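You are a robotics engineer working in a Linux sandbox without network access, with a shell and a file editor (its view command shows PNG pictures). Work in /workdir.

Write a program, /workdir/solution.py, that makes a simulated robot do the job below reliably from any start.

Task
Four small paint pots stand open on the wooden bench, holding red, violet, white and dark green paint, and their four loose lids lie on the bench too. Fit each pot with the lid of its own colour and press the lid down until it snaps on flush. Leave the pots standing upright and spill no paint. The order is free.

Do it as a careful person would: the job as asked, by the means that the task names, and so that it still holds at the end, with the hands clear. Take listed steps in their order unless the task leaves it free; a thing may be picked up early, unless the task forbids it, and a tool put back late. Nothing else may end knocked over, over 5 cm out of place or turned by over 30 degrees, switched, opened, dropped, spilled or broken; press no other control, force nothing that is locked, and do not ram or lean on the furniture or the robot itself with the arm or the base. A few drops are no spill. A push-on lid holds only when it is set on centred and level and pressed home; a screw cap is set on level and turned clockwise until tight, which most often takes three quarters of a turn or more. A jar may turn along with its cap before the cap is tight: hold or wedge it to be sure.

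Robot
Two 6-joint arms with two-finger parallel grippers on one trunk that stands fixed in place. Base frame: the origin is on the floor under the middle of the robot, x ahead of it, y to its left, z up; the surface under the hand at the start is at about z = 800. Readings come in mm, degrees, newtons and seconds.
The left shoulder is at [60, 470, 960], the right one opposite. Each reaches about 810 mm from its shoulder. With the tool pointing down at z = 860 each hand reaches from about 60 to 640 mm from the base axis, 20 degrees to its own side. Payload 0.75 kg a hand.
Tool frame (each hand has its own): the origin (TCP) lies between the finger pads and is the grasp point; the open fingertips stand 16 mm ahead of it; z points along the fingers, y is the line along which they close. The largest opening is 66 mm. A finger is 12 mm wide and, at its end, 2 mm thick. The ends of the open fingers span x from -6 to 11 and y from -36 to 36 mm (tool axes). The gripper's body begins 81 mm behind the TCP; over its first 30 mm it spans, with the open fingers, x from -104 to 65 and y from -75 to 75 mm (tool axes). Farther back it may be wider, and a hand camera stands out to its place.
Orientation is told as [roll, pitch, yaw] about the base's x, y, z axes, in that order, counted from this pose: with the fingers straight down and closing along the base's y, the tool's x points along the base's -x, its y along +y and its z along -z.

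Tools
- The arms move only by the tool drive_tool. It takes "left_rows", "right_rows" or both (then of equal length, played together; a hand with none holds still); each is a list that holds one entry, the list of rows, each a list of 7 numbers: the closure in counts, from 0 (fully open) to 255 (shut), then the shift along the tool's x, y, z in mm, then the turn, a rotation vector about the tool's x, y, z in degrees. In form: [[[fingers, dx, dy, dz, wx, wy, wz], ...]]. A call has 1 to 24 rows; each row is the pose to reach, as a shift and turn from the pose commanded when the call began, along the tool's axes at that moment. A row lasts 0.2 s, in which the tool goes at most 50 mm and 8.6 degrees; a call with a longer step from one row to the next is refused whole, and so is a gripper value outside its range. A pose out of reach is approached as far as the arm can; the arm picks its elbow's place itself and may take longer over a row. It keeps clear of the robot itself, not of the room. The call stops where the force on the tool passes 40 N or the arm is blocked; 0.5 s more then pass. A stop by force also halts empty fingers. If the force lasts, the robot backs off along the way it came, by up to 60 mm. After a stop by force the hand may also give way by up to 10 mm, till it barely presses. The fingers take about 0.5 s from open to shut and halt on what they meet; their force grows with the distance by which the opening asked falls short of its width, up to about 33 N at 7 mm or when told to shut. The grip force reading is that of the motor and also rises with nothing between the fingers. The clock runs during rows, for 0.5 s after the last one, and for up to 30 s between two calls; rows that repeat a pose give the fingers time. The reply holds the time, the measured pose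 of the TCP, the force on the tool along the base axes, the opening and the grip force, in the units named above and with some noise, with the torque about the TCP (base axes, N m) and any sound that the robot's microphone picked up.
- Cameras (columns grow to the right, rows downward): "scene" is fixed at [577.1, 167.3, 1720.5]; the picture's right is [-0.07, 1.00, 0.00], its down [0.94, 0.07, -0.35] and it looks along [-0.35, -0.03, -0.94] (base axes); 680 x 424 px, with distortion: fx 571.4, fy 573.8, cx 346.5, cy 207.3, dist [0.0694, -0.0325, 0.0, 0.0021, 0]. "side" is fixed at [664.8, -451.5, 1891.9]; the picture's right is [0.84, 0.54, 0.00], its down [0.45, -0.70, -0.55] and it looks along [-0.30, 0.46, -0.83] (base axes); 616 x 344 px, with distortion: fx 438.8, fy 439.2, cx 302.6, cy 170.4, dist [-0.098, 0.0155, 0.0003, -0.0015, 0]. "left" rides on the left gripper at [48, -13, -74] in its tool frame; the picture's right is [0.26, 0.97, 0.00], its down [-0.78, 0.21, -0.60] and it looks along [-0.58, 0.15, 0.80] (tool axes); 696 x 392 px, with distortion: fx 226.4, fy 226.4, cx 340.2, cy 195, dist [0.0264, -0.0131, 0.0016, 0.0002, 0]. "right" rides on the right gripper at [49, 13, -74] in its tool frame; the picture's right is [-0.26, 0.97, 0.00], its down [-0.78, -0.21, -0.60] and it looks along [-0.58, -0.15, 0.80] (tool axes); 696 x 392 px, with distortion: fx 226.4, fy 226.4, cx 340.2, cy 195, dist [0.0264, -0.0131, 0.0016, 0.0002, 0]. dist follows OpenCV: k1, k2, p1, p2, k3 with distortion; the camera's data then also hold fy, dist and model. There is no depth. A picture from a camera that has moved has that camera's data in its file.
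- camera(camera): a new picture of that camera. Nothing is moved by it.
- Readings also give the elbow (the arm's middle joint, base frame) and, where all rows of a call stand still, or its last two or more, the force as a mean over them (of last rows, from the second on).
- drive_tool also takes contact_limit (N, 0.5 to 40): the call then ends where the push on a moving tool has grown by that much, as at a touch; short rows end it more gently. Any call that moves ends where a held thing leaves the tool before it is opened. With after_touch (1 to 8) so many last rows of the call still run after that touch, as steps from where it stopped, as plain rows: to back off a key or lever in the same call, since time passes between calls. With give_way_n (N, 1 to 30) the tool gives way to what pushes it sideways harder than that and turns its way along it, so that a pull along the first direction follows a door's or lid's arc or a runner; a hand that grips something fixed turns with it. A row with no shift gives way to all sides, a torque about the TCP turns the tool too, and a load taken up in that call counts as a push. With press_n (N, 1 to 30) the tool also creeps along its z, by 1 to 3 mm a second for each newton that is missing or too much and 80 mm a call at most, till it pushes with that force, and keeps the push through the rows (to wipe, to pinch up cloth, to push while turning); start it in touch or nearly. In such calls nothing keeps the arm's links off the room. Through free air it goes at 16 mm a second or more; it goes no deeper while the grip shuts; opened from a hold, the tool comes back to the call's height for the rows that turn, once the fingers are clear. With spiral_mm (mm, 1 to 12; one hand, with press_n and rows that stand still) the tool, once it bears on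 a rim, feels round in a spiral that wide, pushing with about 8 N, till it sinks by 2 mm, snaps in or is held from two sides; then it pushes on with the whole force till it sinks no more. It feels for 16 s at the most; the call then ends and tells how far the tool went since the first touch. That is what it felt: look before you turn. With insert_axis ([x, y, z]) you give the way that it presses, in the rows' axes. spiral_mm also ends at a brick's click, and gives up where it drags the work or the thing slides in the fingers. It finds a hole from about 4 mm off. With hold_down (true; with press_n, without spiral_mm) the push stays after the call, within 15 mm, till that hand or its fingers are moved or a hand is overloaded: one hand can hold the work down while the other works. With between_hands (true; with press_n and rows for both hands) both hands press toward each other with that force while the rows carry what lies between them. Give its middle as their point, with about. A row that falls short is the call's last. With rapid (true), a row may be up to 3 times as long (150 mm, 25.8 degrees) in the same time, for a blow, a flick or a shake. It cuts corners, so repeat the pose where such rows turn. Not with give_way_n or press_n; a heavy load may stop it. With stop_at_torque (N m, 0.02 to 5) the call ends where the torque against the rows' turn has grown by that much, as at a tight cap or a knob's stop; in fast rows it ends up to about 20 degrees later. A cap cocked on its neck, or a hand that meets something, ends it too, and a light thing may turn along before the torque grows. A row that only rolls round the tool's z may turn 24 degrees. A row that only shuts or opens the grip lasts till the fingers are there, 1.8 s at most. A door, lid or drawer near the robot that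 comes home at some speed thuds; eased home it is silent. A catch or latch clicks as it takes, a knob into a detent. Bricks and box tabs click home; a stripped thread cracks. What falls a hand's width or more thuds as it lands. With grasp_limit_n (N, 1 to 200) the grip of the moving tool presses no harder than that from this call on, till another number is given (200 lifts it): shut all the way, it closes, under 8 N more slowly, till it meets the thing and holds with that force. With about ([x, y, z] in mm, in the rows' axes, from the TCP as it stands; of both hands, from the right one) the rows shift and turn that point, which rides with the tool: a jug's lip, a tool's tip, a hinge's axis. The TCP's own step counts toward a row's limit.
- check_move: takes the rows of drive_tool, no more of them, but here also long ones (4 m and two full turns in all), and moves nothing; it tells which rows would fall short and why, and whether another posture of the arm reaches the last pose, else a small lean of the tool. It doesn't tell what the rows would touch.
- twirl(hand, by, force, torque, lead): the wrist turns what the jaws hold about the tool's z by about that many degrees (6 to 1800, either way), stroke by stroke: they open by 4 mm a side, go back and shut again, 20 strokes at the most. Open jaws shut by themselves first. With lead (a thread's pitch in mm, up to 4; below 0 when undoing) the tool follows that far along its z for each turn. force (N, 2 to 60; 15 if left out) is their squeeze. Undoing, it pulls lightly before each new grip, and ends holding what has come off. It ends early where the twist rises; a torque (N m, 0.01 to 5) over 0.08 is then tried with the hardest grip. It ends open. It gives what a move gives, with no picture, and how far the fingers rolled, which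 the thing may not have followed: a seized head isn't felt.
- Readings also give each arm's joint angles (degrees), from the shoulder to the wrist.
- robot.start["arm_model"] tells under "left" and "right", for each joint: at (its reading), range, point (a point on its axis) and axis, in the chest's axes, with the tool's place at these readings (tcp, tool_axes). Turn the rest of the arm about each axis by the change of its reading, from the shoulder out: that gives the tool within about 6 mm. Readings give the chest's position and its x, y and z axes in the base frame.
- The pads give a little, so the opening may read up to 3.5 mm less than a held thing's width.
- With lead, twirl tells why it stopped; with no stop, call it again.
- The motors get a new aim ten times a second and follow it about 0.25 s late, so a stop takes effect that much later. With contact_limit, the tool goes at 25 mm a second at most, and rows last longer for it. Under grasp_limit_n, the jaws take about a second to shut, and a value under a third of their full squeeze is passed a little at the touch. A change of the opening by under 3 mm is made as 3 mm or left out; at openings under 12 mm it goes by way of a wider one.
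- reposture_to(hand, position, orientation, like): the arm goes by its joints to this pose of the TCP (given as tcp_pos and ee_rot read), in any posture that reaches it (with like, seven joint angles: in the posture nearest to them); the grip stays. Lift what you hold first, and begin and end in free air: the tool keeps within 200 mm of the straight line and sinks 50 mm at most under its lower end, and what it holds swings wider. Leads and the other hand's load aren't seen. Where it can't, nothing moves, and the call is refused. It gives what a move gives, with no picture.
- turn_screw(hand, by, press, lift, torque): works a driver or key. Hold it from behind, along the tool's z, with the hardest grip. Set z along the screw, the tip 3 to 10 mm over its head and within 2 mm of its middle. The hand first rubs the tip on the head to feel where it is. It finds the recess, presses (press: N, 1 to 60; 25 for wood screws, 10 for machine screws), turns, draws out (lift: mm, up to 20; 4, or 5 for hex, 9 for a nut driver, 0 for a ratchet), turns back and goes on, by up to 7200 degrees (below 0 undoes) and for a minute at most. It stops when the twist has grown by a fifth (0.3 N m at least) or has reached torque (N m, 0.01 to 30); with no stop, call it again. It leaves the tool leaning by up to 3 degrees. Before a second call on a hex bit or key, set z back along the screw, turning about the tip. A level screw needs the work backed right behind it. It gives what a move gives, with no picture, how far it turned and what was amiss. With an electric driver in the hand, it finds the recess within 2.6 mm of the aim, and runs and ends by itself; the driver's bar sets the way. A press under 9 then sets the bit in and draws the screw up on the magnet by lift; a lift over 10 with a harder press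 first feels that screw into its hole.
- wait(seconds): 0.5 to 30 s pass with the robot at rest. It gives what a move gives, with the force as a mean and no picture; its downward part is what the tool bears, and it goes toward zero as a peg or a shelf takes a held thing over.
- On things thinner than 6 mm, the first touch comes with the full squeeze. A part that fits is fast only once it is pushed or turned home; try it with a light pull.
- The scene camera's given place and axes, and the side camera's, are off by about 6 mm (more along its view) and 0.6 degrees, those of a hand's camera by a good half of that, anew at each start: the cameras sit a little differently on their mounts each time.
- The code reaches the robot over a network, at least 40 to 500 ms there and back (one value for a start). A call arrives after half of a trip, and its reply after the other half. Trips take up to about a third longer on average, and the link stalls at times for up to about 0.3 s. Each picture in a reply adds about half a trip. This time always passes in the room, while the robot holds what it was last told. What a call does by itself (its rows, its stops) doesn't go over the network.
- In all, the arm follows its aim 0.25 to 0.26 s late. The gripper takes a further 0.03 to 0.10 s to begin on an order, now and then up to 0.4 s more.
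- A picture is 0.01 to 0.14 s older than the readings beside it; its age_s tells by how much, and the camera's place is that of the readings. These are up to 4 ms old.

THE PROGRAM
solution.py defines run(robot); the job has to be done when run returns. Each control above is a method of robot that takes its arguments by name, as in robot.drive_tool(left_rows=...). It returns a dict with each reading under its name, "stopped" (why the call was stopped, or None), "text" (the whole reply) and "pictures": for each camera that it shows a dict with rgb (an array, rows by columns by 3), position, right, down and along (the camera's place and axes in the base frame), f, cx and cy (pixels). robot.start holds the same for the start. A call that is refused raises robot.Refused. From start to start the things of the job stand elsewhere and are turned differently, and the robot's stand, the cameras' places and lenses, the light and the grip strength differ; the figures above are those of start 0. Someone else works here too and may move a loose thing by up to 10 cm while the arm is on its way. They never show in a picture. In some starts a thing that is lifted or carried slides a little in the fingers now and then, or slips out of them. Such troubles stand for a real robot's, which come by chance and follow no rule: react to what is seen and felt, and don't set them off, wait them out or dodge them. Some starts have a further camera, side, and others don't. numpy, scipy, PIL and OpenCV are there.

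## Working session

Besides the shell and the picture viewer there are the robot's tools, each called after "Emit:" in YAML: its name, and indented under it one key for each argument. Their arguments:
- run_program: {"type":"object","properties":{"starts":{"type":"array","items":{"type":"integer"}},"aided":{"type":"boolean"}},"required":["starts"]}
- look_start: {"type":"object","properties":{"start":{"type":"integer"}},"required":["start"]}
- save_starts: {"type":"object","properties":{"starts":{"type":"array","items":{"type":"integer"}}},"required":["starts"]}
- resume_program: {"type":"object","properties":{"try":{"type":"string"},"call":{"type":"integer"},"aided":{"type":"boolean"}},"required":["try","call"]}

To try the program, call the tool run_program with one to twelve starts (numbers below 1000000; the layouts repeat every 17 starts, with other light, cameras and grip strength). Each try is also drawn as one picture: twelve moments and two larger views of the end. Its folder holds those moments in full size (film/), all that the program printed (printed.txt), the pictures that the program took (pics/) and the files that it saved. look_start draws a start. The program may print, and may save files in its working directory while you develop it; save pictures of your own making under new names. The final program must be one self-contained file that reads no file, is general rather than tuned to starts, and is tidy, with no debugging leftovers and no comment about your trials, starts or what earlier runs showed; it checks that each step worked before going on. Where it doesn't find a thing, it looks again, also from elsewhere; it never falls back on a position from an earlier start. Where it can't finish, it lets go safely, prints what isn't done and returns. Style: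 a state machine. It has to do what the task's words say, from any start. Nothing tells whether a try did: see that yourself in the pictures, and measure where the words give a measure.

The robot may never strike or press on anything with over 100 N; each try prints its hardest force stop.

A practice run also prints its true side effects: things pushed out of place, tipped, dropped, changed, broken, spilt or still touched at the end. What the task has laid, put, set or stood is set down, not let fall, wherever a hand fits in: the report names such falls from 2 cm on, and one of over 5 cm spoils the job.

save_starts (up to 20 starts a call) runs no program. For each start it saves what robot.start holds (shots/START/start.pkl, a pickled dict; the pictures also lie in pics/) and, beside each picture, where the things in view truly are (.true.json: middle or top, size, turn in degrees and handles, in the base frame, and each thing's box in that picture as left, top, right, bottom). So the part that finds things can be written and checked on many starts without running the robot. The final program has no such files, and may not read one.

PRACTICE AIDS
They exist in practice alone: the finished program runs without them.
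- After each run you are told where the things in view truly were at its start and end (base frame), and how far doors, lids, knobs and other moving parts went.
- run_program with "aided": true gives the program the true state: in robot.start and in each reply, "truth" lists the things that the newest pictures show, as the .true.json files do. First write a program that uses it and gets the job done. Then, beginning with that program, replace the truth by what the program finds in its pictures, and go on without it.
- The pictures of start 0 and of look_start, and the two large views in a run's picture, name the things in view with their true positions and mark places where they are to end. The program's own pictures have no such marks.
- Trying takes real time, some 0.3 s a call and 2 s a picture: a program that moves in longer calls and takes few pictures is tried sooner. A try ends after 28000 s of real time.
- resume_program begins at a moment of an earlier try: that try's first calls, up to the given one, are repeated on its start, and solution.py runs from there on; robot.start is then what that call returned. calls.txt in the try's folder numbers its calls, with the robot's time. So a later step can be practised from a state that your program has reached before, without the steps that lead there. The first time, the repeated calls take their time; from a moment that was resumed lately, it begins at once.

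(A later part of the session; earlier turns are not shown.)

```bash
cd /workdir; cat src/d_arm.py src/e_plan.py
```

```text
# ---------------------------------------------------------------- moving an arm

CLEAR_Z = 882.0  # the lowest point of a travelling hand stays above this


class Setback(Exception):
    """A step did not go as it should; the arm is at rest."""


class Arm:
    """One arm, steered joint by joint.

    Friction keeps a joint still as long as its aim leads it by an amount within a band. To move, the aim
    leads by the band's edge; to stay, by its middle. The edges are learned from every move.
    """

    ROW_SHIFT, ROW_TURN, CALL_ROWS = 25.0, 7.0, 24
    STIFFNESS = np.array([1.5, 4.6, 4.0, 0.8, 1.0, 0.3])  # N m for each degree by which an aim leads

    def __init__(self, robot, hand):
        self.robot, self.hand = robot, hand
        self.side = 1 if hand == "left" else -1
        self.chain = Chain(robot.start, hand)
        self.calibration = Calibration(self.chain, inverse(self.chain.tool) @ View(robot.start["pictures"][hand]).pose)
        self.edges = np.array([[-0.2, -2.1, -1.2, -0.2, -0.35, -0.25], [0.2, -0.2, 0.0, 0.2, 0.4, 0.25]])
        self.bias = np.zeros(6)  # by how much the camera's given place differs from the arm's readings, in joint angles
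        self.closure = 0
        self.grip = None  # pose of the held lid in the tool's frame
        self.face = None  # its LidFace, if its top faces the hand
        self.snapped = False
        self.at_home = False
        self.last_view = None
        self.read(robot.start)
        self.aim = self.joints

    def joints_in(self, reply):
        """Joint angles from the tool's pose in a reply, which is told more finely than they are."""
        rotation = Rotation.from_euler("xyz", reply[self.hand + "_ee_rot"], degrees=True).as_matrix() @ TOOL_DOWN
        rough = np.array(reply[self.hand + "_joint angles"])[Chain.MOVING]
        return self.chain.approach(pose(reply[self.hand + "_tcp_pos"], rotation), rough)[0]

    def read(self, reply):
        self.joints = self.joints_in(reply)
        if reply.get("stopped"):
            self.aim = self.joints
        self.opening = reply[self.hand + "_gripper_width"]
        if self.grip is not None:
            self.listen(reply)
            if not self.holds_lid:
                raise Setback("the lid has slipped out of the fingers")

    def listen(self, reply):
        self.snapped |= any("heard" in line and "snap" in line for line in reply["text"].splitlines())

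    def tool_at(self, joints):
        return self.calibration.tool(joints + self.bias)

    @property
    def tool(self):
        return self.tool_at(self.joints)

    @property
    def holds_lid(self):
        return self.closure > 0 and self.opening > LID_RADIUS + POT_RADIUS - 1.5

    def load(self, joints):
        """How a posture scales each joint's band: the shoulder's grows with the reach."""
        tool = self.chain.forward(joints)[0]
        scale = np.ones(6)
        scale[1] = np.linalg.norm((carry(tool, np.array([0, 0, -100.0])) - self.chain.points[1])[:2]) / 420
        return scale

    def lead(self, joints, way):
        """By how much the aims have to lead for a way of -1 (down), 0 (still) or 1 (up) in each joint."""
        low, high = self.edges * self.load(joints)
        return (low + high) / 2 + (high - low) / 2 * way

    def send(self, aims):
        """Drive through joint aims, a row for each and more where they lie far apart. False on a stop."""
        spaced = [self.aim]
        for aim in aims:
            spaced += self.rows_between(spaced[-1], aim, 45.0, 8.2)
        self.at_home = False
        for first in range(1, len(spaced), self.CALL_ROWS):
            part = spaced[first:first + self.CALL_ROWS]
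            steps = inverse(self.chain.forward(self.aim)[0]) @ self.chain.forward(np.array(part))[0]
            rows = [[self.closure, *step[:3, 3].tolist(), *turn_vector(step[:3, :3]).tolist()] for step in steps]
            reply = self.robot.drive_tool(**{self.hand + "_rows": [rows]})
            self.aim = part[-1]
            self.read(reply)
            if reply["stopped"]:
                return False
        return True

    def rows_between(self, start, end, shift, angle=ROW_TURN):
        """Joint angles from one posture to another, spaced to fit into rows."""
        tools = self.chain.forward(np.linspace(start, end, 9))[0]
        gaps = np.array([pose_gap(a, b) for a, b in zip(tools, tools[1:])])
        count = 8 * max(np.linalg.norm(gaps[:, :3], axis=1).max() / shift, np.linalg.norm(gaps[:, 3:], axis=1).max() / angle)
        return list(np.linspace(start, end, int(count) + 2)[1:])

    def follow(self, postures, shift=ROW_SHIFT, touching=False):
        """Take the joints through postures and leave them at rest. False if the robot stopped on the way."""
        path = [self.joints]
        for posture in postures:
            path += self.rows_between(path[-1], posture, shift)
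        ways = [np.clip((b - a) / 0.02, -1, 1) for a, b in zip(path, path[1:])]
        aims = [joints + self.lead(joints, way) for joints, way in zip(path[1:], ways)]
        if not self.send(aims + [aims[-1]] * 2 + [path[-1] + self.lead(path[-1], 0)]):
            return False
        if touching:
            return True
        # A joint that went steadily one way at the end shows that edge of its band.
        travel = path[-1] - path[max(len(path) - 4, 0)]
        shown = (aims[-1] - self.joints) / self.load(self.joints)
        for k in np.flatnonzero((np.abs(travel) > 0.5) & (ways[-1] * np.sign(travel) == 1)):
            edge = int(travel[k] > 0)
            self.edges[edge, k] += np.clip(0.3 * (shown[k] - self.edges[edge, k]), -0.2, 0.2)
        return True

    def move(self, postures, shift=ROW_SHIFT):
        """Follow postures through free air. Friction alone can set off a force stop, so one is not final."""
        for _ in range(3):
            if self.follow(postures, shift):
                return
            nearest = np.argmin([np.abs(posture - self.joints).max() for posture in postures])
            postures = postures[min(nearest + 1, len(postures) - 1):]
        raise Setback("the arm is blocked")

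    def swung(self, joints, height):
        """Posture in which the shoulder alone has taken the tool so much higher."""
        goal = self.tool_at(joints)[2, 3] + height
        joints = joints.copy()
        for _ in range(3):
            joints[1] += (goal - self.tool_at(joints)[2, 3]) / self.chain.forward(joints)[1][2, 1]
        return joints

    def raised(self, joints, height):
        """Posture with the tool straight above its place; it tips with the shoulder, so the elbow stays bent."""
        swung = self.swung(joints, height)
        goal = pose(self.tool_at(joints)[:3, 3] + height * UP, self.tool_at(swung)[:3, :3])
        straight = self.joints_for(goal, swung)
        return swung if straight is None else straight

    def shortfall(self, joints):
        """By how much a posture is too low to travel over the pots."""
        points = OPEN_HAND if self.grip is None else np.vstack([OPEN_HAND, self.grip[:3, 3]])
        return max(CLEAR_Z - carry(self.tool_at(joints), points)[:, 2].min(), 0.0)

    def rise(self):
        height = self.shortfall(self.joints)
        if height > 8:
            self.move([self.raised(self.joints, height * part) for part in (0.1, 0.3, 0.6, 1.0)], 15)

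    def travel(self, goal):
        """Go up, across and straight down to a posture."""
        self.rise()
        height = self.shortfall(goal)
        above = self.raised(goal, height)
        self.move([self.swung(joints, self.shortfall(joints)) for joints in np.linspace(self.joints, above, 7)[1:]])
        if height > 1:
            self.move([self.raised(goal, height * part) for part in (0.6, 0.3, 0.0)], 12)

    def reach(self, tool):
        """Bring the tool to a pose close by, aiming off by as much as it falls short."""
        goal = aim = self.joints_for(tool, self.joints)
        if goal is None:
            raise Setback("the hand cannot get there")
        for _ in range(4):
            self.move([aim], 8)
            if np.abs(pose_gap(tool, self.tool)).max() < 1.2:
                return
            aim = aim + 0.8 * (goal - self.joints)

    def settle(self, posture):
        """Go slowly to a posture that lies a little beyond a touch."""
        self.follow([posture], 4, touching=True)

    def descend(self, tool, touching):
        """Come straight down on a pose from just above it; with touching, until the fingertips rest on the bench."""
        joints = self.joints_for(tool)
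        if joints is None:
            raise Setback("the hand cannot get there")
        self.move([self.raised(joints, 8)], 6)
        if not touching:
            self.reach(tool)
            return
        if self.tool[2, 3] > tool[2, 3] + 16:
            raise Setback("something is in the way of the fingers")
        for depth in (4.5, 8.5):
            if self.tool[2, 3] > tool[2, 3] + 1:
                self.settle(self.raised(joints, -depth))

    def bear(self, posture, force):
        """Push straight down from a posture, each joint taking its share. False on a stop.

        The push eases off within the same call, because a snap between two calls would not be heard.
        """
        torques = -force * self.chain.forward(posture)[1][2] * 180 / np.pi / 1000
        idle = posture + self.lead(posture, np.eye(6)[1] * np.sign(torques[1]))
        full, eased = (idle + share * torques / self.STIFFNESS for share in (1.0, 0.4))
        return self.send([*np.linspace(self.aim, full, 4)[1:], *[full] * 6, eased, eased])

    def landing(self, joints, goal):
        """Posture in which the shoulder alone has brought the held lid down to the height of a goal."""
        for _ in range(2):
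            joints = self.swung(joints, goal[2, 3] - (self.tool_at(joints) @ self.grip)[2, 3])
        return joints

    def line_up(self, goal):
        """Trim the wrist, which has the least friction, until the held lid will land on a goal just below it."""
        def error(joints):
            return pose_gap(goal, self.tool_at(self.landing(joints, goal)) @ self.grip)[[0, 1, 5]]

        def within(tolerance):
            miss = error(self.joints)
            return np.hypot(*miss[:2]) < tolerance and abs(miss[2]) < 1 + tolerance

        for attempt in range(10):
            if within(0.3 + 0.04 * attempt):
                self.look()
                if within(0.6 + 0.04 * attempt):
                    return
            start, miss = self.joints, error(self.joints)
            slopes = np.transpose([error(start + 0.1 * step) - miss for step in np.eye(6)[3:]]) / 0.1
            trim = np.r_[0, 0, 0, -np.linalg.solve(slopes, miss)]
            trim[np.abs(trim) < [0, 0, 0, 0.05, 0.05, 0.6]] = 0
            gap = (self.tool_at(start + trim) @ self.grip)[2, 3] - goal[2, 3]
            self.follow([start + trim if 3.5 < gap < 11 else self.swung(start + trim, 7 - gap)], 2)

    def relax(self):
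        """Stop pushing."""
        self.send([self.joints + self.lead(self.joints, 0)] * 2)

    def set_fingers(self, closure):
        self.closure = closure
        self.send([self.aim] * 3)

    def let_go(self):
        self.grip = self.face = None
        self.snapped = False
        self.set_fingers(0)

    def home(self):
        """Go to the waiting pose beside the work, where the commanded pose becomes exactly known."""
        self.rise()
        position = [250.0, self.side * 420.0, 1060.0]
        self.aim = self.chain.approach(pose(position, TOOL_DOWN), [15.0, -10, 100, 0, 90, 15])[0]
        self.read(self.robot.reposture_to(hand=self.hand, position=position, orientation=[0.0, 0.0, 0.0],
                                          like=np.insert(self.aim, 2, 0.0).tolist()))
        self.at_home = True

    def joints_for(self, tool, guess=None):
        """Posture for a pose of the tool, within the joints' ranges; or None."""
        if guess is None:
            bearing = np.degrees(np.arctan2(*(tool[:2, 3] - self.chain.points[1, :2])[::-1]))
            guess = [-self.side * bearing, 25, 65, 0, 75, (self.side * (azimuth_of(tool) - bearing) + 180) % 360 - 180]
        joints = self.calibration.joints_for(tool, guess)
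        low, high = self.chain.limits
        return joints - self.bias if joints is not None and np.all((joints > low + 8) & (joints < high - 8)) else None

    def mask_hand(self, view, grip=None):
        """Mark what the fingers hide in a view, and what a lid with that pose in the tool's frame hides."""
        solids = [finger_points(side, self.opening) for side in (1, -1)]
        if grip is not None:
            rim = outline(LID_RADIUS + 1, 24)[0]
            solids.append(carry(grip, np.r_[rim, rim - LID_HEIGHT * UP]))
        view.free = 1 - view.hidden_by([carry(inverse(self.calibration.seat()), solid) for solid in solids], 4)

    def look(self):
        """A picture from the hand at rest. If it holds a lid, the lid is found anew between the fingers."""
        self.read(self.robot.wait(seconds=0.5))
        reply = self.robot.camera(camera=self.hand)
        view = View(reply["pictures"][self.hand])
        view.joints = self.chain.approach(view.pose @ inverse(self.calibration.read_seat), self.joints)[0]
        self.bias = view.joints - self.joints
        view.pose = self.tool @ self.calibration.seat()
        self.mask_hand(view)
        if self.face is not None:
            self.listen(reply)
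            lid = self.face.find_held(view, self.tool @ self.grip)
            if lid is None:
                raise Setback("the lid is not seen between the fingers")
            self.grip = inverse(self.tool) @ lid
            self.mask_hand(view, self.grip)
        self.last_view = view
        return view


# ---------------------------------------------------------------- planning

LEANS = (0, 8, 16, 24, 30, 36, 42, -12, -24, -34)
MEETING_POINT = (335.0, 0.0, 988.0)
MIDDLE = flat_pose(330, 0, LOOSE_LID.height, 45)  # both hands reach the bench here

# x, y, z, azimuth, lean and bank of the left hand's survey poses; the right hand's are their mirror images.
SURVEY = ((380, 230, 1030, 0, 0, 0), (420, 310, 980, 0, 18, 0), (410, 260, 980, 25, 0, 0), (420, 230, 980, 0, 0, 15),
          (380, 180, 960, 0, -8, 0), (400, 170, 980, 10, 5, -15), (440, 140, 990, -10, 15, 0), (380, 120, 990, -45, 0, 0),
          (470, 80, 960, -40, 25, 0), (430, 220, 970, -105, 0, 0))
SECOND_SURVEY = ((320, 90, 1010, -20, 0, 0), (310, 330, 1010, 0, -10, 0), (450, 460, 1030, 0, 0, 0), (520, 300, 1000, 20, 10, 0),
                 (490, 170, 980, -60, 15, 0), (420, 30, 980, -50, 22, 0), (380, 160, 1000, 70, 0, 0))


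def survey_postures(arm, poses):
    tools = [pose((x, arm.side * y, z), attitude(arm.side * azimuth, lean) @ turn(arm.side * bank, 0, 0))
             for x, y, z, azimuth, lean, bank in poses]
    return [joints for joints in map(arm.joints_for, tools) if joints is not None and joints[2] > 35]


def planned_grip(lean):
    """Pose of a lid in the tool's frame when leaning fingers take it with their lowest corners on the bench."""
    contact = np.array([1 + lean / 12, 0, TIP_Z - LID_HEIGHT / 2 + abs(lean) / 20])
    rotation = attitude(0, lean)
    return inverse(pose(-LID_HEIGHT / 2 * UP - rotation @ contact, rotation))


def clearance(tool, pots, hand=OPEN_HAND):
    """Least gap between the gripper and the pots, or between its body and the bench."""
    points = carry(tool, hand)
    gaps = [np.maximum(np.linalg.norm(points[:, :2] - pot[:2, 3], axis=1) - LID_RADIUS - 2, points[:, 2] - LIDDED_POT.height).min()
            for pot in pots]
    return min(gaps + [points[hand[:, 2] < -40, 2].min() - BENCH_Z])


@dataclass
class Station:
    """A posture that brings a held lid to a pose, and how awkward it is."""
    joints: np.ndarray
    lid: np.ndarray
    cost: float


@dataclass
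class Plan:
    """How a lid is to be taken, and how awkward that is."""
    colour: str
    arm: Arm
    lean: float
    cost: float
    relay: bool = False  # only lay the lid down in the middle, from where it is easier to take to its pot


def cost_of(station):
    return np.inf if station is None else station.cost


def best_station(arm, grip, place, pots, side_cost=lambda lid: 0.0):
    """The easiest of the four ways in which a hand can bring a lid to a place; or None."""
    stations = []
    for lid in quarters(place):
        tool = lid @ inverse(grip)
        joints = arm.joints_for(tool)
        gap = clearance(tool, [pot for pot in pots if distance(pot, place) > 40])
        if joints is not None and joints[2] > 15 and gap > 4:
            strain = np.maximum([(60 - joints[2]) / 12, abs(joints[3]) / 40, (abs(joints[5]) - 60) / 80, (20 - gap) / 8], 0)
            stations.append(Station(joints, lid, (strain ** 2).sum() + side_cost(lid)))
    return min(stations, key=lambda station: station.cost, default=None)


def fingertip_path(arm, places, pots):
    """Postures that take the shut fingertips through some places, leaning clear of the pots; or None."""
    options = []
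    for azimuth, lean in product(range(0, 360, 30), (0, 12, 24, 36)):
        tools = [nudged(pose(place[:3, 3], attitude(azimuth, lean)), [0, 0, -TIP_Z, 0, 0, 0]) for place in places]
        gap = min(clearance(tool, pots, SHUT_HAND) for tool in tools)
        if gap > 4:
            options.append((min(gap, 16) - lean / 8, tools))
    for _, tools in sorted(options, key=lambda option: -option[0]):
        postures = [arm.joints_for(tool) for tool in tools]
        if all(joints is not None and joints[2] > 25 and abs(joints[5]) < 130 for joints in postures):
            return postures
    return None


def pinch(arm, place, pots):
    """The posture and the lean with which a hand takes an upright lid by its two ends, clear of the pots; or None twice."""
    options = []
    for turned, lean in product(quarters(shifted(place, -2 * UP))[::2], LEANS):
        tool = turned @ inverse(planned_grip(lean))
        joints = arm.joints_for(tool)
        gap = min(clearance(tool, pots, hand) for hand in (OPEN_HAND, hand_points(2 * LID_RADIUS)))
        if joints is not None and joints[2] > 25 and abs(joints[5]) < 150 and gap > 0:
            options.append((abs(lean) / 8 + abs(joints[5]) / 60 - min(gap, 12), joints, lean))
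    return min(options, key=lambda option: option[0], default=(0, None, None))[1:]


def tip_spots(lid):
    """The places beside a lid where the open fingertips come down."""
    return carry(lid, np.concatenate([level_grid((-10, 11, side * 34 - 5, side * 34 + 6), -4.0, 1.5) for side in (1, -1)]))


def ground_under(place, lid):
    """The bench that a lid will cover at a place, but for what it hides where it lies now."""
    points = carry(place, level_grid((-30, 31, -30, 31), -LID_HEIGHT, 3.0))
    return points[np.linalg.norm(points[..., :2] - lid[:2, 3], axis=-1) > 36]


def on_top(pot):
    """Pose of a lid that closes a pot."""
    return flat_pose(*pot[:2, 3], LIDDED_POT.height, yaw_of(pot))


def lookouts(arm, joints, place, shape):
    """Postures above a working posture that show a thing well: from one side, from the other and from the middle."""
    working = arm.tool_at(joints)
    frame = turn(0, 0, azimuth_of(working))
    trial = copy(arm.last_view)
    arm.mask_hand(trial, arm.grip)
    least_bend = min(joints[2] - 4, 43)
    postures = []
    for offsets in ((45, 65, 85), (-45, -65, -85), (-20, 0, 20)):
        options = []
        for sideways, ahead, height, tip in product(offsets, (-70, -45, -20, 0, 20), (0, 30, 60), (-8, 0, 10, 20)):
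            position = np.r_[place[:2, 3], CLEAR_Z + 30 + height] + frame @ [ahead, sideways, 0]
            tool = pose(position, working[:3, :3] @ turn(0, tip, 0))
            trial.pose = tool @ arm.calibration.seat()
            sight = trial.pose[:3, 3] - place[:3, 3]
            options.append((in_sight(trial, place, shape.radius + 1) ** 4 * sight[2] / np.linalg.norm(sight) ** 1.5, tool))
        for _, tool in sorted(options, key=lambda option: -option[0]):
            posture = arm.joints_for(tool)
            if posture is not None and posture[2] > least_bend and abs(posture[5] - joints[5]) < 90:
                postures.append(posture)
                break
    return postures or [arm.raised(joints, arm.shortfall(joints) + 20)]


def meeting(giver, taker):
    """Postures in which two hands face each other over the bench's front, the second one standing off from the lid
    that the first one holds; and the pose of that lid as the second one will take it."""
    guess = [45, 22, 120, 125, 64, 0]
    options = []
    for swing, roll in product((90, 75, 60), (0, 90, 180, 270)):
        offered = pose(MEETING_POINT, turn(-giver.side * swing, 0, 0) @ TOOL_DOWN @ turn(0, 0, roll))
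        for lid in quarters(nudged(offered @ giver.grip, [0, 0, -LID_HEIGHT, 180, 0, 0]))[1::2]:
            first, second = giver.joints_for(offered, guess), taker.joints_for(facing(lid, 60), guess)
            if first is not None and second is not None:
                cost = sum((joints[3] / 120) ** 2 + (40 / joints[4]) ** 2 + (joints[5] / 120) ** 2 + arm.shortfall(joints) / 10
                           for arm, joints in ((giver, first), (taker, second)))
                options.append((cost, first, second, lid))
    if not options:
        raise Setback("the hands cannot meet")
    return min(options, key=lambda option: option[0])[1:]


def facing(lid, standoff):
    """Pose of a tool that is square to a lid and stands off from the grasp."""
    return nudged(lid @ inverse(planned_grip(0)), [0, 0, -standoff, 0, 0, 0])
```

```bash
cd /workdir; sed -n 1,290p src/f_job.py
```

```text
# ---------------------------------------------------------------- what is known

class Bench:
    """Where the pots and the loose lids were last seen."""

    def __init__(self):
        self.pots, self.lids = {}, {}  # by colour
        self.faces = {}  # the tops of the lids that have been handled, each in its four quarter turns
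        self.closed = set()
        self.surveys = {}  # for each hand that is calibrated, its sets of views of the bench in their order
        self.decoys = []  # places where something only looked like a pot or a lid

    def is_adrift(self, colour):
        """A lid that has been handled and is not home may lie on any pot, or upside down with its colour faded."""
        return colour in self.faces and colour not in self.closed

    def stray(self, colour):
        """Whose lid it most likely is that lies upside down where the one of this colour was expected."""
        return min(filter(self.is_adrift, COLOURS), key=lambda other: (other != colour, other in self.lids), default=colour)

    def correct(self, expected, colour, lid):
        """One lid has turned up in the place of another, which may still lie beneath it."""
        if self.is_adrift(expected) or not self.is_adrift(colour):
            del self.lids[expected]
        self.lids[colour] = lid

    def recognise_any(self, colour, view, guess, reach):
        """The top of a lid that is adrift, most likely the one of this colour."""
        for other in sorted(filter(self.is_adrift, COLOURS), key=lambda other: other != colour):
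            face, lid = recognise(self.faces[other], view, guess, reach)
            if face:
                return face, lid
        raise Setback(f"the top of the {colour} lid is not seen")

    def could_be_pot(self, seen, colour):
        return seen.colour == colour and (seen.shape is OPEN_POT or seen.shape is LIDDED_POT and not self.is_adrift(colour))

    def could_be_lid(self, seen, colour):
        if any(distance(seen.place, lid) < 25 for other, lid in self.lids.items() if other != colour):
            return False
        if self.is_adrift(colour):
            return seen.shape is LOOSE_LID or seen.shape is LIDDED_POT and seen.colour == colour
        return seen.shape is LOOSE_LID and seen.colour == colour

    def update(self, known, colour, sightings):
        def merit(seen):
            unmoved = colour in known and distance(seen.place, known[colour]) < 25
            doubts = sum(distance(seen.place, decoy) < 25 for decoy in self.decoys)
            return seen.score + 0.3 * (seen.colour == colour) + unmoved - 0.3 * doubts

        near = [seen for seen in sightings if colour not in known or distance(seen.place, known[colour]) < 130]
        best = max(near, key=merit, default=None)
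        if best is not None and (merit(best) > 0.35 or best.colour == colour and best.score > 0.6):
            known[colour] = best.place

    def note(self, sightings):
        for colour in sorted(COLOURS, key=lambda colour: colour not in self.lids):
            self.update(self.pots, colour, [seen for seen in sightings if self.could_be_pot(seen, colour)])
            if colour not in self.closed:
                self.update(self.lids, colour, [seen for seen in sightings if self.could_be_lid(seen, colour)])

    def note_surveys(self):
        """Take in what the last surveys show. While no lid has been handled, all else that looks like one is a decoy."""
        sightings = [seen for surveys in self.surveys.values() for seen in find_things(surveys[-1], BENCH_AREA)]
        self.note(sightings)
        if not self.faces:
            known = [*self.pots.values(), *self.lids.values()]
            self.decoys += [seen.place for seen in sightings if all(distance(seen.place, place) > 25 for place in known)]

    def pick_station(self, arm, lean, colour):
        return best_station(arm, planned_grip(lean), self.lids[colour], self.pots.values(),
                            lambda lid: 12 * clutter(self.surveys[arm.hand], tip_spots(lid)) if on_bench(lid) else 0.0)

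    def pot_station(self, arm, grip, pot):
        return best_station(arm, grip, on_top(pot), self.pots.values())

    def bare_station(self, arm, grip, near, onward):
        """An easy way to lay a lid on bare bench close to a place, where it suits an onward plan; or None."""
        pots = list(self.pots.values())
        taken = pots + list(self.lids.values())
        spots = [flat_pose(x, y, LOOSE_LID.height, yaw) for x, y, yaw in product(range(310, 470, 25), range(-350, 351, 25), (0, 45))]
        stations = []
        for spot in sorted(spots, key=lambda spot: distance(spot, near)):
            room = min((distance(spot, place) for place in taken), default=np.inf)
            if len(stations) < 50 and room > 72:
                litter = clutter(self.surveys[arm.hand], level_grid(around(spot, 42), BENCH_Z, 3.0))
                pickup = min(cost_of(best_station(onward.arm, planned_grip(onward.lean), spot, pots)), 20)
                cost = 30 * litter + 2 * pickup + distance(spot, near) / 30 + max(90 - room, 0) / 6
                station = best_station(arm, grip, spot, pots, lambda lid: cost)
                stations += [station] if station else []
        return min(stations, key=lambda station: station.cost, default=None)

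    def way_out(self, colour, arms):
        """An arm, its postures and the place to which they draw a lid that cannot be gripped where it lies; or None."""
        lid, pots = self.lids[colour], list(self.pots.values())
        options = []
        for arm, bearing, length in product(arms, range(0, 360, 20), (60, 100)):
            places = [shifted(lid, turn(0, 0, bearing) @ [step, 0, 0]) for step in range(0, length + 1, 20)]
            if all(distance(place, pot) > min(distance(lid, pot) - 2, 50) for place, pot in product(places, pots)):
                pickup = min(cost_of(best_station(arm, planned_grip(lean), places[-1], pots)) for lean in (0, 24))
                litter = max(clutter(self.surveys[arm.hand], ground_under(place, lid)) for place in places[2:])
                options.append((min(pickup, 20) + 200 * litter + distance(places[-1], MIDDLE) / 30 + length / 20, arm, places))
        for _, arm, places in sorted(options, key=lambda option: option[0]):
            postures = fingertip_path(arm, places, pots)
            if postures:
                return arm, postures, places[-1]
        return None


# ---------------------------------------------------------------- the job

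class Job:
    """The state machine. Each state is a method that does one step, checks it and returns the next state."""

    PICKS, SEARCHES, DRAGS, TOPPLES = 14, 3, 4, 4  # for each colour
    LANDINGS, SETBACKS = 7, 40
    PRESS_FORCES = (8, 14, 20, 26, 32, 38, 44)
    SUNK, SEATED = -4.0, 2.0  # between these heights, counted from a closed lid's, a lid has gone over the rim

    def __init__(self, robot):
        self.robot = robot
        self.arms = [Arm(robot, hand) for hand in HANDS]
        self.bench = Bench()
        self.count = Counter()
        self.doubts = {}  # by colour
        self.plan = self.colour = None
        self.station = None  # for the lid on the bench or on its pot, whichever comes next
        self.pot = None  # exact pose of the pot, as the working hand measured it

    def run(self):
        state = self.prepare
        while state:
            try:
                state = state()
            except (Setback, self.robot.Refused) as reason:
                print(f"{state.__name__}: {reason}")
                state = self.recover if self.allows("setback", self.SETBACKS + 5) else None
        for colour in COLOURS:
            if colour not in self.bench.closed:
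                print(f"Not done: the {colour} pot is not closed.")
            elif colour in self.doubts:
                print(f"Not sure: the {colour} lid {self.doubts[colour]}.")

    def allows(self, what, limit):
        self.count[what] += 1
        return self.count[what] <= limit

    @property
    def other(self):
        return self.arms[self.arm is self.arms[0]]

    def use(self, arm):
        self.arm = arm
        if not self.other.at_home:
            self.other.home()

    def tour(self, postures):
        views = []
        for posture in postures:
            self.arm.travel(posture)
            views.append(self.arm.look())
        return views

    def survey(self, postures):
        """A tour whose views are kept, to tell where the bench is bare."""
        views = self.tour(postures)
        self.bench.surveys[self.arm.hand].append(views)
        return views

    def lose(self, known, what):
        self.bench.decoys.append(known.pop(self.colour))
        return Setback(f"the {self.colour} {what} is not where it was seen")

    def has_moved(self, known, views):
        """Take in close views of the present lid or pot and of its surroundings."""
        expected = known[self.colour]
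        self.bench.note(find_things(views, around(expected, 140)))
        return distance(known[self.colour], expected) > 20

    def examine_lid(self, view):
        """Exact pose of the lid below the hand, its face unless it lies upside down, and whether all of it shows."""
        bench, expected = self.bench, self.station.lid
        handled = self.colour in bench.faces
        face, lid = recognise(bench.faces[self.colour], view, expected, 9) if handled else (None, None)
        askew = face and not lies_flat(lid)
        lid, share = (lid, 1.0) if askew else measure_lid(view, expected)
        if lid is None:
            raise self.lose(bench.lids, "lid")
        overturned = not face and is_underside(view, lid, suspected=handled)
        colour = bench.stray(self.colour) if overturned else paint_of(view, lid, set(COLOURS) - bench.closed) or self.colour
        if colour != self.colour:
            bench.correct(self.colour, colour, lid)
            raise Setback(f"the {colour} lid lies where the {self.colour} one was expected")
        if overturned or askew:
            return lid, face, True
        whole = share > 0.7
        if face and whole or not handled:
            bench.faces[colour] = [LidFace(view, turned) for turned in quarters(lid)]
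        return lid, LidFace(view, lid), whole

    def lid_height(self):
        """How far the held lid stands above a closed one."""
        return (self.arm.tool @ self.arm.grip)[2, 3] - LIDDED_POT.height

    def is_cocked(self):
        return tilt_of(self.arm.tool @ self.arm.grip) > 5.5

    def is_seated(self):
        return self.SUNK <= self.lid_height() <= self.SEATED and not self.is_cocked()

    def has_slid(self):
        """Whether the held lid has shifted so far between the fingers that it needs a new grip."""
        slip = pose_gap(np.eye(4), inverse(planned_grip(self.plan.lean)) @ self.arm.grip)
        return slip[2] < -4.5 or np.abs(slip[:3]).max() > 8 or np.abs(slip[3:]).max() > 12

    def lower_lid(self, depth):
        self.arm.settle(self.arm.landing(self.arm.joints, shifted(self.station.lid, -depth * UP)))

    def ways(self, colour):
        """Each hand at each lean; a way that has been tried on this lid counts as harder."""
        return [Plan(colour, arm, lean, abs(lean) / 20 + 1.5 * (lean < 0) + 0.5 * self.count[colour, arm.hand, lean])
                for arm, lean in product(self.arms, LEANS) if arm.hand in self.bench.surveys]

    def delivery_cost(self, way):
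        return cost_of(self.bench.pot_station(way.arm, planned_grip(way.lean), self.bench.pots[way.colour]))

    def onward_plan(self, colour):
        """The easiest way to take a lid from the middle to its pot."""
        plans = self.ways(colour)
        for plan in plans:
            plan.cost += cost_of(best_station(plan.arm, planned_grip(plan.lean), MIDDLE, [])) + self.delivery_cost(plan)
        return min(plans, key=lambda plan: plan.cost)

    def plans(self, colour):
        """All ways to take a lid to its pot, straight or by way of the middle."""
        relay = self.onward_plan(colour).cost + 2.5 + 2 * self.count["relay", colour]
        plans = []
        for way in self.ways(colour):
            pick = way.cost + cost_of(self.bench.pick_station(way.arm, way.lean, colour))
            plans += [replace(way, cost=pick + self.delivery_cost(way)), replace(way, cost=pick + relay, relay=True)]
        return [plan for plan in plans if plan.cost < np.inf]

    def align_hands(self):
        """Make the hands agree on where the things stand that they have both seen."""
        left, right = (find_things(self.bench.surveys.get(hand, [[]])[-1], BENCH_AREA) for hand in HANDS)
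        gaps = [pose_gap(first.place, second.place)[:3] for first, second in product(left, right)
                if (first.shape, first.colour) == (second.shape, second.colour) and distance(first.place, second.place) < 45]
        for arm in self.arms if gaps else []:
            arm.calibration.move_by(arm.side * np.median(gaps, 0) / 2)

    def aim_at_pot(self):
        grip = planned_grip(self.plan.lean) if self.arm.grip is None else self.arm.grip
        self.station = self.bench.pot_station(self.arm, grip, self.bench.pots[self.colour] if self.pot is None else self.pot)
        if self.station is None:
            raise Setback(f"the hand cannot bring the {self.colour} lid to its pot")

    def aim_at_lid(self):
        self.station = self.bench.pick_station(self.arm, self.plan.lean, self.colour)
        if self.station is None:
            raise Setback(f"the hand cannot get at the {self.colour} lid")

    # ---- states

    def prepare(self):
        """Survey the bench with each hand; the same pictures show how that hand truly stands."""
        for arm in self.arms:
            if not arm.at_home:
                arm.home()
        for arm, poses in product(self.arms, (SURVEY, SECOND_SURVEY)):
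            if arm.hand not in self.bench.surveys:
                self.use(arm)
                for view in self.tour(survey_postures(arm, poses)):
                    arm.calibration.add(view)
                if arm.calibration.solve():
                    self.bench.surveys[arm.hand] = [list(arm.calibration.views)]
        if not self.bench.surveys:
            raise Setback("the bench is not recognised")
        self.align_hands()
        self.bench.note_surveys()
        return self.choose

    def choose(self):
        """Take the next colour, with the hand and the lean that suit both its lid and its pot."""
        bench = self.bench
        left = [colour for colour in COLOURS if colour not in bench.closed and self.count["pick", colour] < self.PICKS]
        found = [colour for colour in left if colour in bench.lids and colour in bench.pots]
        if self.count["setback"] > self.SETBACKS:
```

```bash
cd /workdir; sed -n 290,570p src/f_job.py
```

```text
        if self.count["setback"] > self.SETBACKS:
            return self.finish
        if any(self.allows(("search", colour), self.SEARCHES) for colour in left if colour not in found):
            return self.search
        fallen = [colour for colour in left if bench.is_adrift(colour) and colour not in bench.lids]
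        self.colour = next((colour for colour in fallen if self.allows(("topple", colour), self.TOPPLES)), None)
        if self.colour:
            return self.topple
        plans = [plan for colour in found for plan in self.plans(colour)]
        if not plans:
            self.colour = next((colour for colour in found if self.allows(("drag", colour), self.DRAGS)), None)
            return self.drag if self.colour else self.search if left and self.allows("last search", self.SEARCHES) else self.finish
        # A lid that has fallen goes first, as it may lie on another lid or on a pot.
        order = {colour: self.count["pick", colour] - 8 * bench.is_adrift(colour) for colour in found}
        self.plan = min(plans, key=lambda plan: plan.cost + 2 * (plan.arm is not self.arm) + order[plan.colour])
        self.colour, self.pot = self.plan.colour, None
        self.count[self.colour, self.plan.arm.hand, self.plan.lean] += 1
        self.count["relay", self.colour] += self.plan.relay
        self.use(self.plan.arm)
        return self.find_pot if on_bench(bench.lids[self.colour]) and not self.plan.relay else self.find_lid

    def search(self):
        """Look over the whole bench again, from other places each time."""
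        self.count["search"] += 1
        poses = (SURVEY[1::2], SURVEY[::2], SECOND_SURVEY)[self.count["search"] % 3]
        for arm in (self.arm, self.other):
            if arm.hand in self.bench.surveys:
                self.use(arm)
                self.survey(survey_postures(arm, poses))
        self.bench.note_surveys()
        return self.choose

    def drag(self):
        """Draw a lid that the open fingers cannot get at into the open, with shut fingertips on its top."""
        bench = self.bench
        way = on_bench(bench.lids[self.colour]) and bench.way_out(self.colour, [arm for arm in self.arms if arm.hand in bench.surveys])
        if not way:
            return self.search
        arm, postures, place = way
        self.use(arm)
        if self.has_moved(bench.lids, self.survey(lookouts(arm, postures[0], bench.lids[self.colour], LOOSE_LID))):
            raise Setback(f"the {self.colour} lid has been moved")
        _, postures, place = bench.way_out(self.colour, [arm]) or way
        arm.set_fingers(SHUT)
        arm.travel(arm.raised(postures[0], 10))
        arm.follow([arm.raised(joints, -8) for joints in postures], 4, touching=True)
        arm.rise()
        arm.let_go()
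        bench.lids[self.colour] = place
        bench.note(find_things(self.survey(lookouts(arm, postures[-1], place, LOOSE_LID)), around(place, 100)))
        return self.choose

    def topple(self):
        """Find a lid that stands on its edge or leans on a pot, and take it by its ends to lay it down."""
        bench, pots = self.bench, list(self.bench.pots.values())
        things = pots + list(bench.lids.values())
        found = {arm: find_upright(sum(bench.surveys[arm.hand][-3:], []), BENCH_AREA, things + bench.decoys)
                 for arm in self.arms if arm.hand in bench.surveys}
        arm = max(found, key=lambda arm: found[arm][0])
        place = found[arm][1]
        joints, lean = (None, None) if place is None else pinch(arm, place, pots)
        if joints is not None:
            self.use(arm)
            closer = find_upright(self.tour(lookouts(arm, joints, place, LOOSE_LID)), around(place, 25), things)[1]
            joints, lean = (None, None) if closer is None else pinch(arm, closer, pots)
        if joints is None:
            bench.decoys += [] if place is None else [place]
            raise Setback(f"the {self.colour} lid is not found on its edge either")
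        self.count["search", self.colour] = 0
        self.plan = Plan(self.colour, arm, lean, 0.0, relay=True)
        arm.travel(arm.raised(joints, 40))
        arm.descend(arm.tool_at(joints), touching=False)
        arm.set_fingers(SHUT)
        if not arm.holds_lid:
            raise Setback(f"the fingers did not close on the {self.colour} lid")
        # It is laid down like a flat lid that hangs below the fingers, with the hand tipped so that it cannot stay upright.
        arm.grip = shifted(planned_grip(32 if lean < 16 else lean - 32), 24 * UP)
        arm.rise()
        return self.put_down

    def find_pot(self):
        """Measure the pot from postures close to the one that will set the lid on."""
        arm, self.pot = self.arm, None
        self.aim_at_pot()
        views = self.tour(lookouts(arm, self.station.joints, self.bench.pots[self.colour], OPEN_POT))
        arm.calibration.improve(views)
        if self.has_moved(self.bench.pots, views):
            if arm.grip is not None and self.allows(("follow", self.colour), 3):
                return self.find_pot
            raise Setback(f"the {self.colour} pot has been moved")
        self.pot = measure_pot(views, self.bench.pots[self.colour])
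        if self.pot is None:
            raise self.lose(self.bench.pots, "pot")
        self.bench.pots[self.colour] = self.pot
        return self.find_lid if arm.grip is None else self.set_on

    def find_lid(self):
        """See that the lid and what stands around it are still where they were."""
        self.aim_at_lid()
        views = self.tour(lookouts(self.arm, self.station.joints, self.bench.lids[self.colour], LOOSE_LID)[:2])
        if self.has_moved(self.bench.lids, views):
            raise Setback(f"the {self.colour} lid has been moved")
        self.aim_at_lid()
        return self.grasp

    def grasp(self):
        """Take the lid by two sides, with the fingertips down on the bench."""
        arm, grip = self.arm, planned_grip(self.plan.lean)
        arm.travel(arm.raised(self.station.joints, 22))
        lid, face, whole = self.examine_lid(arm.look())
        self.count["pick", self.colour] += 1
        self.count["landing"] = self.count["search", self.colour] = 0
        arm.descend(lid @ inverse(grip), touching=lies_flat(lid))
        arm.set_fingers(SHUT)
        if abs(arm.opening - 2 * LID_RADIUS + 1) > 2.5:
            raise Setback(f"the fingers did not close on the {self.colour} lid")
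        arm.grip, arm.face = grip, face
        arm.look()
        if (inverse(grip) @ arm.grip)[2, 3] < -4:
            arm.let_go()
            raise Setback(f"the fingers hold only the edge of the {self.colour} lid")
        del self.bench.lids[self.colour]
        if face and not on_bench(lid) and distance(lid, self.bench.pots[self.colour]) < 10 and self.is_seated():
            self.station.lid = on_top(lid)
            return self.press
        arm.rise()
        return self.turn_over if face is None else self.bring if whole and not self.plan.relay else self.put_down

    def turn_over(self):
        """Hold an overturned lid out to the other hand, which takes it from its top."""
        giver, taker = self.arm, self.other
        offering, waiting, lid = meeting(giver, taker)
        giver.travel(offering)
        taker.travel(waiting)
        try:
            for reach, standoff in ((25, 30), (8, 12), (6, -2)):
                face, lid = self.bench.recognise_any(self.colour, taker.look(), lid, reach)
                taker.reach(facing(lid, standoff))
            taker.set_fingers(SHUT)
            if not taker.holds_lid:
                raise Setback(f"the other hand did not get the {self.colour} lid")
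            taker.grip, taker.face = planned_grip(0), face
            self.arm = taker
        finally:
            self.other.let_go()
            self.other.reach(nudged(self.other.tool, [0, 0, -50, 0, 0, 0]))
            self.other.home()
        taker.look()
        return self.put_down

    def bring(self):
        """Take the lid to a place over its pot and a little beyond, from where one picture shows them both."""
        arm = self.arm
        if self.pot is None:
            return self.find_pot
        self.aim_at_pot()
        peep = arm.joints_for(nudged(self.station.lid, [22 - self.plan.lean / 2, 0, 28, 0, 0, 0]) @ inverse(arm.grip))
        arm.travel(arm.raised(self.station.joints, 28) if peep is None else peep)
        seen = measure_pot([arm.look()], self.pot, least_sight=0.2)
        if seen is None or distance(seen, self.pot) > 2.5:
            return self.find_pot
        if self.count["landing"]:  # the last landing may have pushed the pot a little
            self.pot = seen
        return self.set_on

    def set_on(self):
        """Line the lid up just over the rim and lower it lightly."""
        arm = self.arm
        if not self.allows("landing", self.LANDINGS):
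            raise Setback(f"the {self.colour} lid does not go on")
        self.aim_at_pot()
        goal = self.station.lid
        arm.travel(arm.swung(self.station.joints, 22))
        arm.move([arm.swung(self.station.joints, 11)], 5)
        arm.line_up(shifted(goal, LID_OVERLAP * UP))
        self.lower_lid(2)
        arm.look()
        lid, height = arm.tool @ arm.grip, self.lid_height()
        centred = distance(lid, goal) < (5 if height < self.SEATED else 2.2)
        if arm.snapped or centred and height < 5.5 and not self.is_cocked():
            return self.press
        return self.put_down if self.has_slid() else self.bring

    def press(self):
        """Press harder step by step until the lid snaps; not hard, though, on one that tips or stays up on the rim."""
        arm, posture = self.arm, self.arm.joints
        rim_force = 20 if self.count["landing"] <= 2 else 26
        stopped = False
        for force in self.PRESS_FORCES:
            if not arm.snapped and not arm.bear(posture, force):
                stopped = True
            if arm.snapped:
                break
            arm.look()
            height = self.lid_height()
            if self.is_cocked() or height < self.SUNK or height > self.SEATED and (force >= rim_force or stopped):
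                break
        if not stopped:  # after a force stop the robot eases off by itself
            arm.relax()
        if arm.snapped:
            return self.release
        if not self.is_seated():
            return self.put_down if self.has_slid() else self.bring
        # A seated lid is never lifted again: if it holds after all, the pot would come with it.
        return self.regrip if self.allows(("regrip", self.colour), 2) else self.release

    def regrip(self):
        """Let a seated lid that will not snap settle by itself, and take hold of it again."""
        arm = self.arm
        held = arm.grip, arm.face
        arm.let_go()
        arm.set_fingers(SHUT)
        arm.grip, arm.face = held
        arm.look()
        return self.press

    def release(self):
        """Let go of the lid once the closed pot, which a force stop may have lifted, stands on the bench."""
        arm = self.arm
        for depth in (2, 7, 12):
            if arm.holds_lid and self.lid_height() > self.SEATED:
                self.lower_lid(depth)
        self.bench.closed.add(self.colour)
        if not arm.snapped:
            self.doubts[self.colour] = "was pressed hard, but not heard to snap"
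        arm.let_go()
        arm.rise()
        return self.check

    def check(self):
        """The lid has to be seen level and at the height of a closed one, from here or from elsewhere."""
        arm, goal = self.arm, self.station.lid
        for posture in [None, *lookouts(arm, arm.joints, goal, LIDDED_POT)]:
            view = arm.look() if posture is None else self.tour([posture])[0]
            lid = recognise(self.bench.faces[self.colour], view, goal, 10)[1]
            if lid is not None and abs(lid[2, 3] - goal[2, 3]) < 1.8 and tilt_of(lid) < 2.5:
                print(f"The {self.colour} lid sits flush on its pot.")
                return self.choose
        self.doubts[self.colour] = "was not seen flush"
        return self.choose

    def put_down(self):
        """Lay the held lid on bare bench: close by if this hand is to take it up again, else in the middle."""
        arm, bench = self.arm, self.bench
        onward = self.onward_plan(self.colour) if self.colour in bench.pots else self.plan
        near = arm.tool if onward.arm is arm and not self.plan.relay else MIDDLE
        station = bench.bare_station(arm, arm.grip, near, onward) or bench.bare_station(arm, planned_grip(16), near, onward)
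        if station is None:
            raise Setback("there is no room to lay the lid down")
        arm.travel(arm.raised(station.joints, 12))
        arm.settle(arm.raised(station.joints, -3))
        arm.let_go()
        bench.lids[self.colour] = station.lid
        arm.rise()
        return self.choose

    def recover(self):
        """Set down what is held and get clear."""
        arm = self.arm
        if arm.snapped:
            return self.release
        if arm.grip is not None and arm.holds_lid:
            return self.put_down
        arm.let_go()
        arm.rise()
        return self.choose if self.bench.surveys else self.prepare

    def finish(self):
        for arm in self.arms:
            if not arm.at_home:
                arm.home()
        return None


def run(robot):
    Job(robot).run()
```

```bash
cd /workdir; for s in 2 5 8 12; do echo "=== $s"; grep -nE "STAND|FELL|upright|topple|^[a-z_]*:|flush|Not |STOP" runs/034_start$s/trace.txt | cut -c1-200; done
```

```text
=== 2
18:   STAND dark green [415.82 -53.1  824.35] bearing 149 tilt 65
23:   FELL dark green [419.0, -51.0, 825.0] tilt 63 found False
28:   FELL dark green [419.0, -51.0, 825.0] tilt 63 found False
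33:   FELL dark green [419.0, -51.0, 825.0] tilt 63 found False
35:[207] topple dark green left (42, 7.7, '') 
36:    upright False [408.79 -43.71 827.  ] 63
37:    upright False [418.65 -49.2  827.  ] 63
38:    upright True [418. -53. 827.] 63
103:The dark green lid sits flush on its pot.
117:   STAND violet [446.46 110.74 825.7 ] bearing 91 tilt 75
122:   FELL violet [447.0, 113.0, 827.0] tilt 72 found False
127:   FELL violet [447.0, 113.0, 827.0] tilt 72 found False
132:   FELL violet [447.0, 113.0, 827.0] tilt 72 found False
134:[467] topple violet right (42, 6.1, '') 
135:    upright False [444.58 112.65 827.  ] 72
136:    upright False [441.08 116.68 827.  ] 72
137:    upright True [447. 109. 827.] 72
170:The violet lid sits flush on its pot.
181:      STOP 572 stopped in row 7 (left hand): the force on the tool passed its limit at 40 N (the readings are from after the stop); the commanded pose is now the measured one
182:      STOP 573 stopped in row 8 (left hand): the force on the tool passed its limit at 40 N (the readings are from after the stop); the commanded pose is now the measured one
183:      STOP 574 stopped in row 10 (left hand): the force on the tool passed its limit at 40 N (the readings are from after the stop); the commanded pose is now the measured one
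184:bring: the arm is blocked
291:set_on: the red lid does not go on
326:The red lid sits flush on its pot.
339:   STAND white [ 450.13 -233.2   825.1 ] bearing 61 tilt 75
344:   FELL white [464.0, -211.0, 804.0] tilt 180 found True
401:Not sure: the white lid was not seen flush.
=== 5
18:   STAND dark green [427.39 -93.45 825.71] bearing 196 tilt 75
23:   FELL dark green [423.0, -92.0, 827.0] tilt 74 found False
28:   FELL dark green [423.0, -92.0, 827.0] tilt 74 found False
33:   FELL dark green [423.0, -92.0, 827.0] tilt 74 found False
35:[204] topple dark green left (42, 8.4, '') 
36:    upright False [431.45 -93.83 827.  ] 74
37:    upright False [431.62 -90.37 827.  ] 74
38:    upright True [429. -92. 827.] 74
47:find_lid: the dark green lid has been moved
81:The dark green lid sits flush on its pot.
94:   STAND white [ 405.06 -176.92  825.24] bearing 155 tilt 90
99:   FELL white [403.0, -174.0, 827.0] tilt 90 found False
104:   FELL white [403.0, -174.0, 827.0] tilt 90 found False
109:   FELL white [403.0, -174.0, 827.0] tilt 90 found False
111:[434] topple white left (42, 9.3, '') 
112:    upright False [ 414.19 -179.25  827.  ] 90
113:    upright False [ 400.75 -170.58  827.  ] 90
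114:    upright True [ 407. -175.  827.] 90
132:      STOP 485 stopped in row 6 (right hand): the held thing left the tool; the commanded pose is now the measured one
133:set_on: the lid has slipped out of the fingers
139:   FELL white [507.0, -44.0, 804.0] tilt 180 found True
153:   STAND red [416.1  255.79 829.99] bearing 24 tilt 75
158:   FELL red [410.0, 257.0, 826.0] tilt 68 found False
159:   FELL white [507.0, -44.0, 804.0] tilt 180 found True
164:   FELL red [410.0, 257.0, 826.0] tilt 68 found False
165:   FELL white [507.0, -44.0, 804.0] tilt 180 found True
170:   FELL red [410.0, 257.0, 826.0] tilt 68 found False
171:   FELL white [507.0, -44.0, 804.0] tilt 180 found True
173:[655] topple red right (42, 7.5, '') 
174:    upright False [420.35 255.9  827.  ] 68
175:    upright False [414.32 255.19 827.  ] 68
176:    upright True [417. 256. 827.] 68
185:find_lid: the red lid has been moved
218:The red lid sits flush on its pot.
234:   STAND violet [366.86 288.52 822.99] bearing 107 tilt 75
239:   FELL violet [354.0, 314.0, 804.0] tilt 180 found True
240:   FELL white [507.0, -44.0, 804.0] tilt 180 found True
300:The violet lid sits flush on its pot.
306:   FELL white [507.0, -44.0, 804.0] tilt 180 found True
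312:   FELL white [507.0, -44.0, 804.0] tilt 180 found True
318:   FELL white [507.0, -44.0, 804.0] tilt 180 found True
324:   FELL white [507.0, -44.0, 804.0] tilt 180 found True
329:   FELL white [507.0, -44.0, 804.0] tilt 180 found True
334:   FELL white [507.0, -44.0, 804.0] tilt 180 found True
339:   FELL white [507.0, -44.0, 804.0] tilt 180 found True
342:Not done: the white pot is not closed.
=== 8
19:   STAND dark green [ 458.83 -250.85  826.22] bearing 310 tilt 90
24:   FELL dark green [480.0, -280.0, 804.0] tilt 180 found True
82:The dark green lid sits flush on its pot.
96:   STAND white [ 441.8  -250.76  826.58] bearing 281 tilt 75
101:   FELL white [437.0, -254.0, 826.0] tilt 69 found False
106:   FELL white [437.0, -254.0, 826.0] tilt 69 found False
111:   FELL white [437.0, -254.0, 826.0] tilt 69 found False
113:[381] topple white left (42, 10.4, '') 
114:    upright False [ 440.4  -247.49  827.  ] 69
115:    upright False [ 437.33 -243.15  827.  ] 69
116:    upright True [ 440. -250.  827.] 69
151:The white lid sits flush on its pot.
165:   STAND red [391.81 -82.59 827.3 ] bearing 137 tilt 90
170:   FELL red [383.0, -86.0, 827.0] tilt 90 found False
175:   FELL red [383.0, -86.0, 827.0] tilt 90 found False
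180:   FELL red [383.0, -86.0, 827.0] tilt 90 found False
182:[599] topple red right (42, 8.5, '') 
183:    upright False [380.62 -85.2  827.  ] 90
184:    upright False [388.3  -92.52 827.  ] 90
185:    upright True [386. -83. 827.] 90
194:find_lid: the red lid has been moved
226:The red lid sits flush on its pot.
240:   STAND violet [437.96 287.44 827.44] bearing 298 tilt 90
245:   FELL violet [453.0, 252.0, 804.0] tilt 180 found True
304:The violet lid sits flush on its pot.
=== 12
19:   STAND white [ 377.91 -299.28  825.38] bearing 270 tilt 65
24:   FELL white [386.0, -295.0, 825.0] tilt 63 found False
29:   FELL white [386.0, -295.0, 825.0] tilt 63 found False
34:   FELL white [386.0, -295.0, 825.0] tilt 63 found False
36:[202] topple white left (42, 5.7, '') 
37:    upright False [ 374.39 -293.3   827.  ] 63
38:    upright False [ 382.06 -306.04  827.  ] 63
39:    upright True [ 379. -300.  827.] 63
61:set_on: the lid is not seen between the fingers
70:find_lid: the white lid has been moved
89:find_pot: the white pot is not where it was seen
98:   FELL white [451.0, -91.0, 804.0] tilt 0 found True
132:The white lid sits flush on its pot.
146:   STAND dark green [ 398.58 -225.52  826.62] bearing 85 tilt 75
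151:   FELL dark green [404.0, -221.0, 827.0] tilt 72 found False
156:   FELL dark green [404.0, -221.0, 827.0] tilt 72 found False
161:   FELL dark green [404.0, -221.0, 827.0] tilt 72 found False
163:[552] topple dark green left (42, 7.0, '') 
164:    upright False [ 402.77 -216.49  827.  ] 72
165:    upright False [ 397.58 -225.9   827.  ] 72
166:    upright True [ 398. -227.  827.] 72
180:grasp: the fingers hold only the edge of the dark green lid
212:The dark green lid sits flush on its pot.
225:   STAND red [458.64 208.19 826.44] bearing 80 tilt 75
230:   FELL red [458.0, 216.0, 826.0] tilt 69 found False
235:   FELL red [458.0, 216.0, 826.0] tilt 69 found False
240:   FELL red [458.0, 216.0, 826.0] tilt 69 found False
242:[795] topple red right (42, 8.6, '') 
243:    upright False [459.25 213.12 827.  ] 69
244:    upright False [457.27 214.14 827.  ] 69
245:    upright True [458. 210. 827.] 69
278:The red lid sits flush on its pot.
291:   STAND violet [430.9   56.76 826.86] bearing 175 tilt 75
296:   FELL violet [432.0, 62.0, 826.0] tilt 66 found False
301:   FELL violet [432.0, 62.0, 826.0] tilt 66 found True
310:grasp: the fingers did not close on the violet lid
314:find_lid: the violet lid has been moved
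373:The violet lid sits flush on its pot.
```

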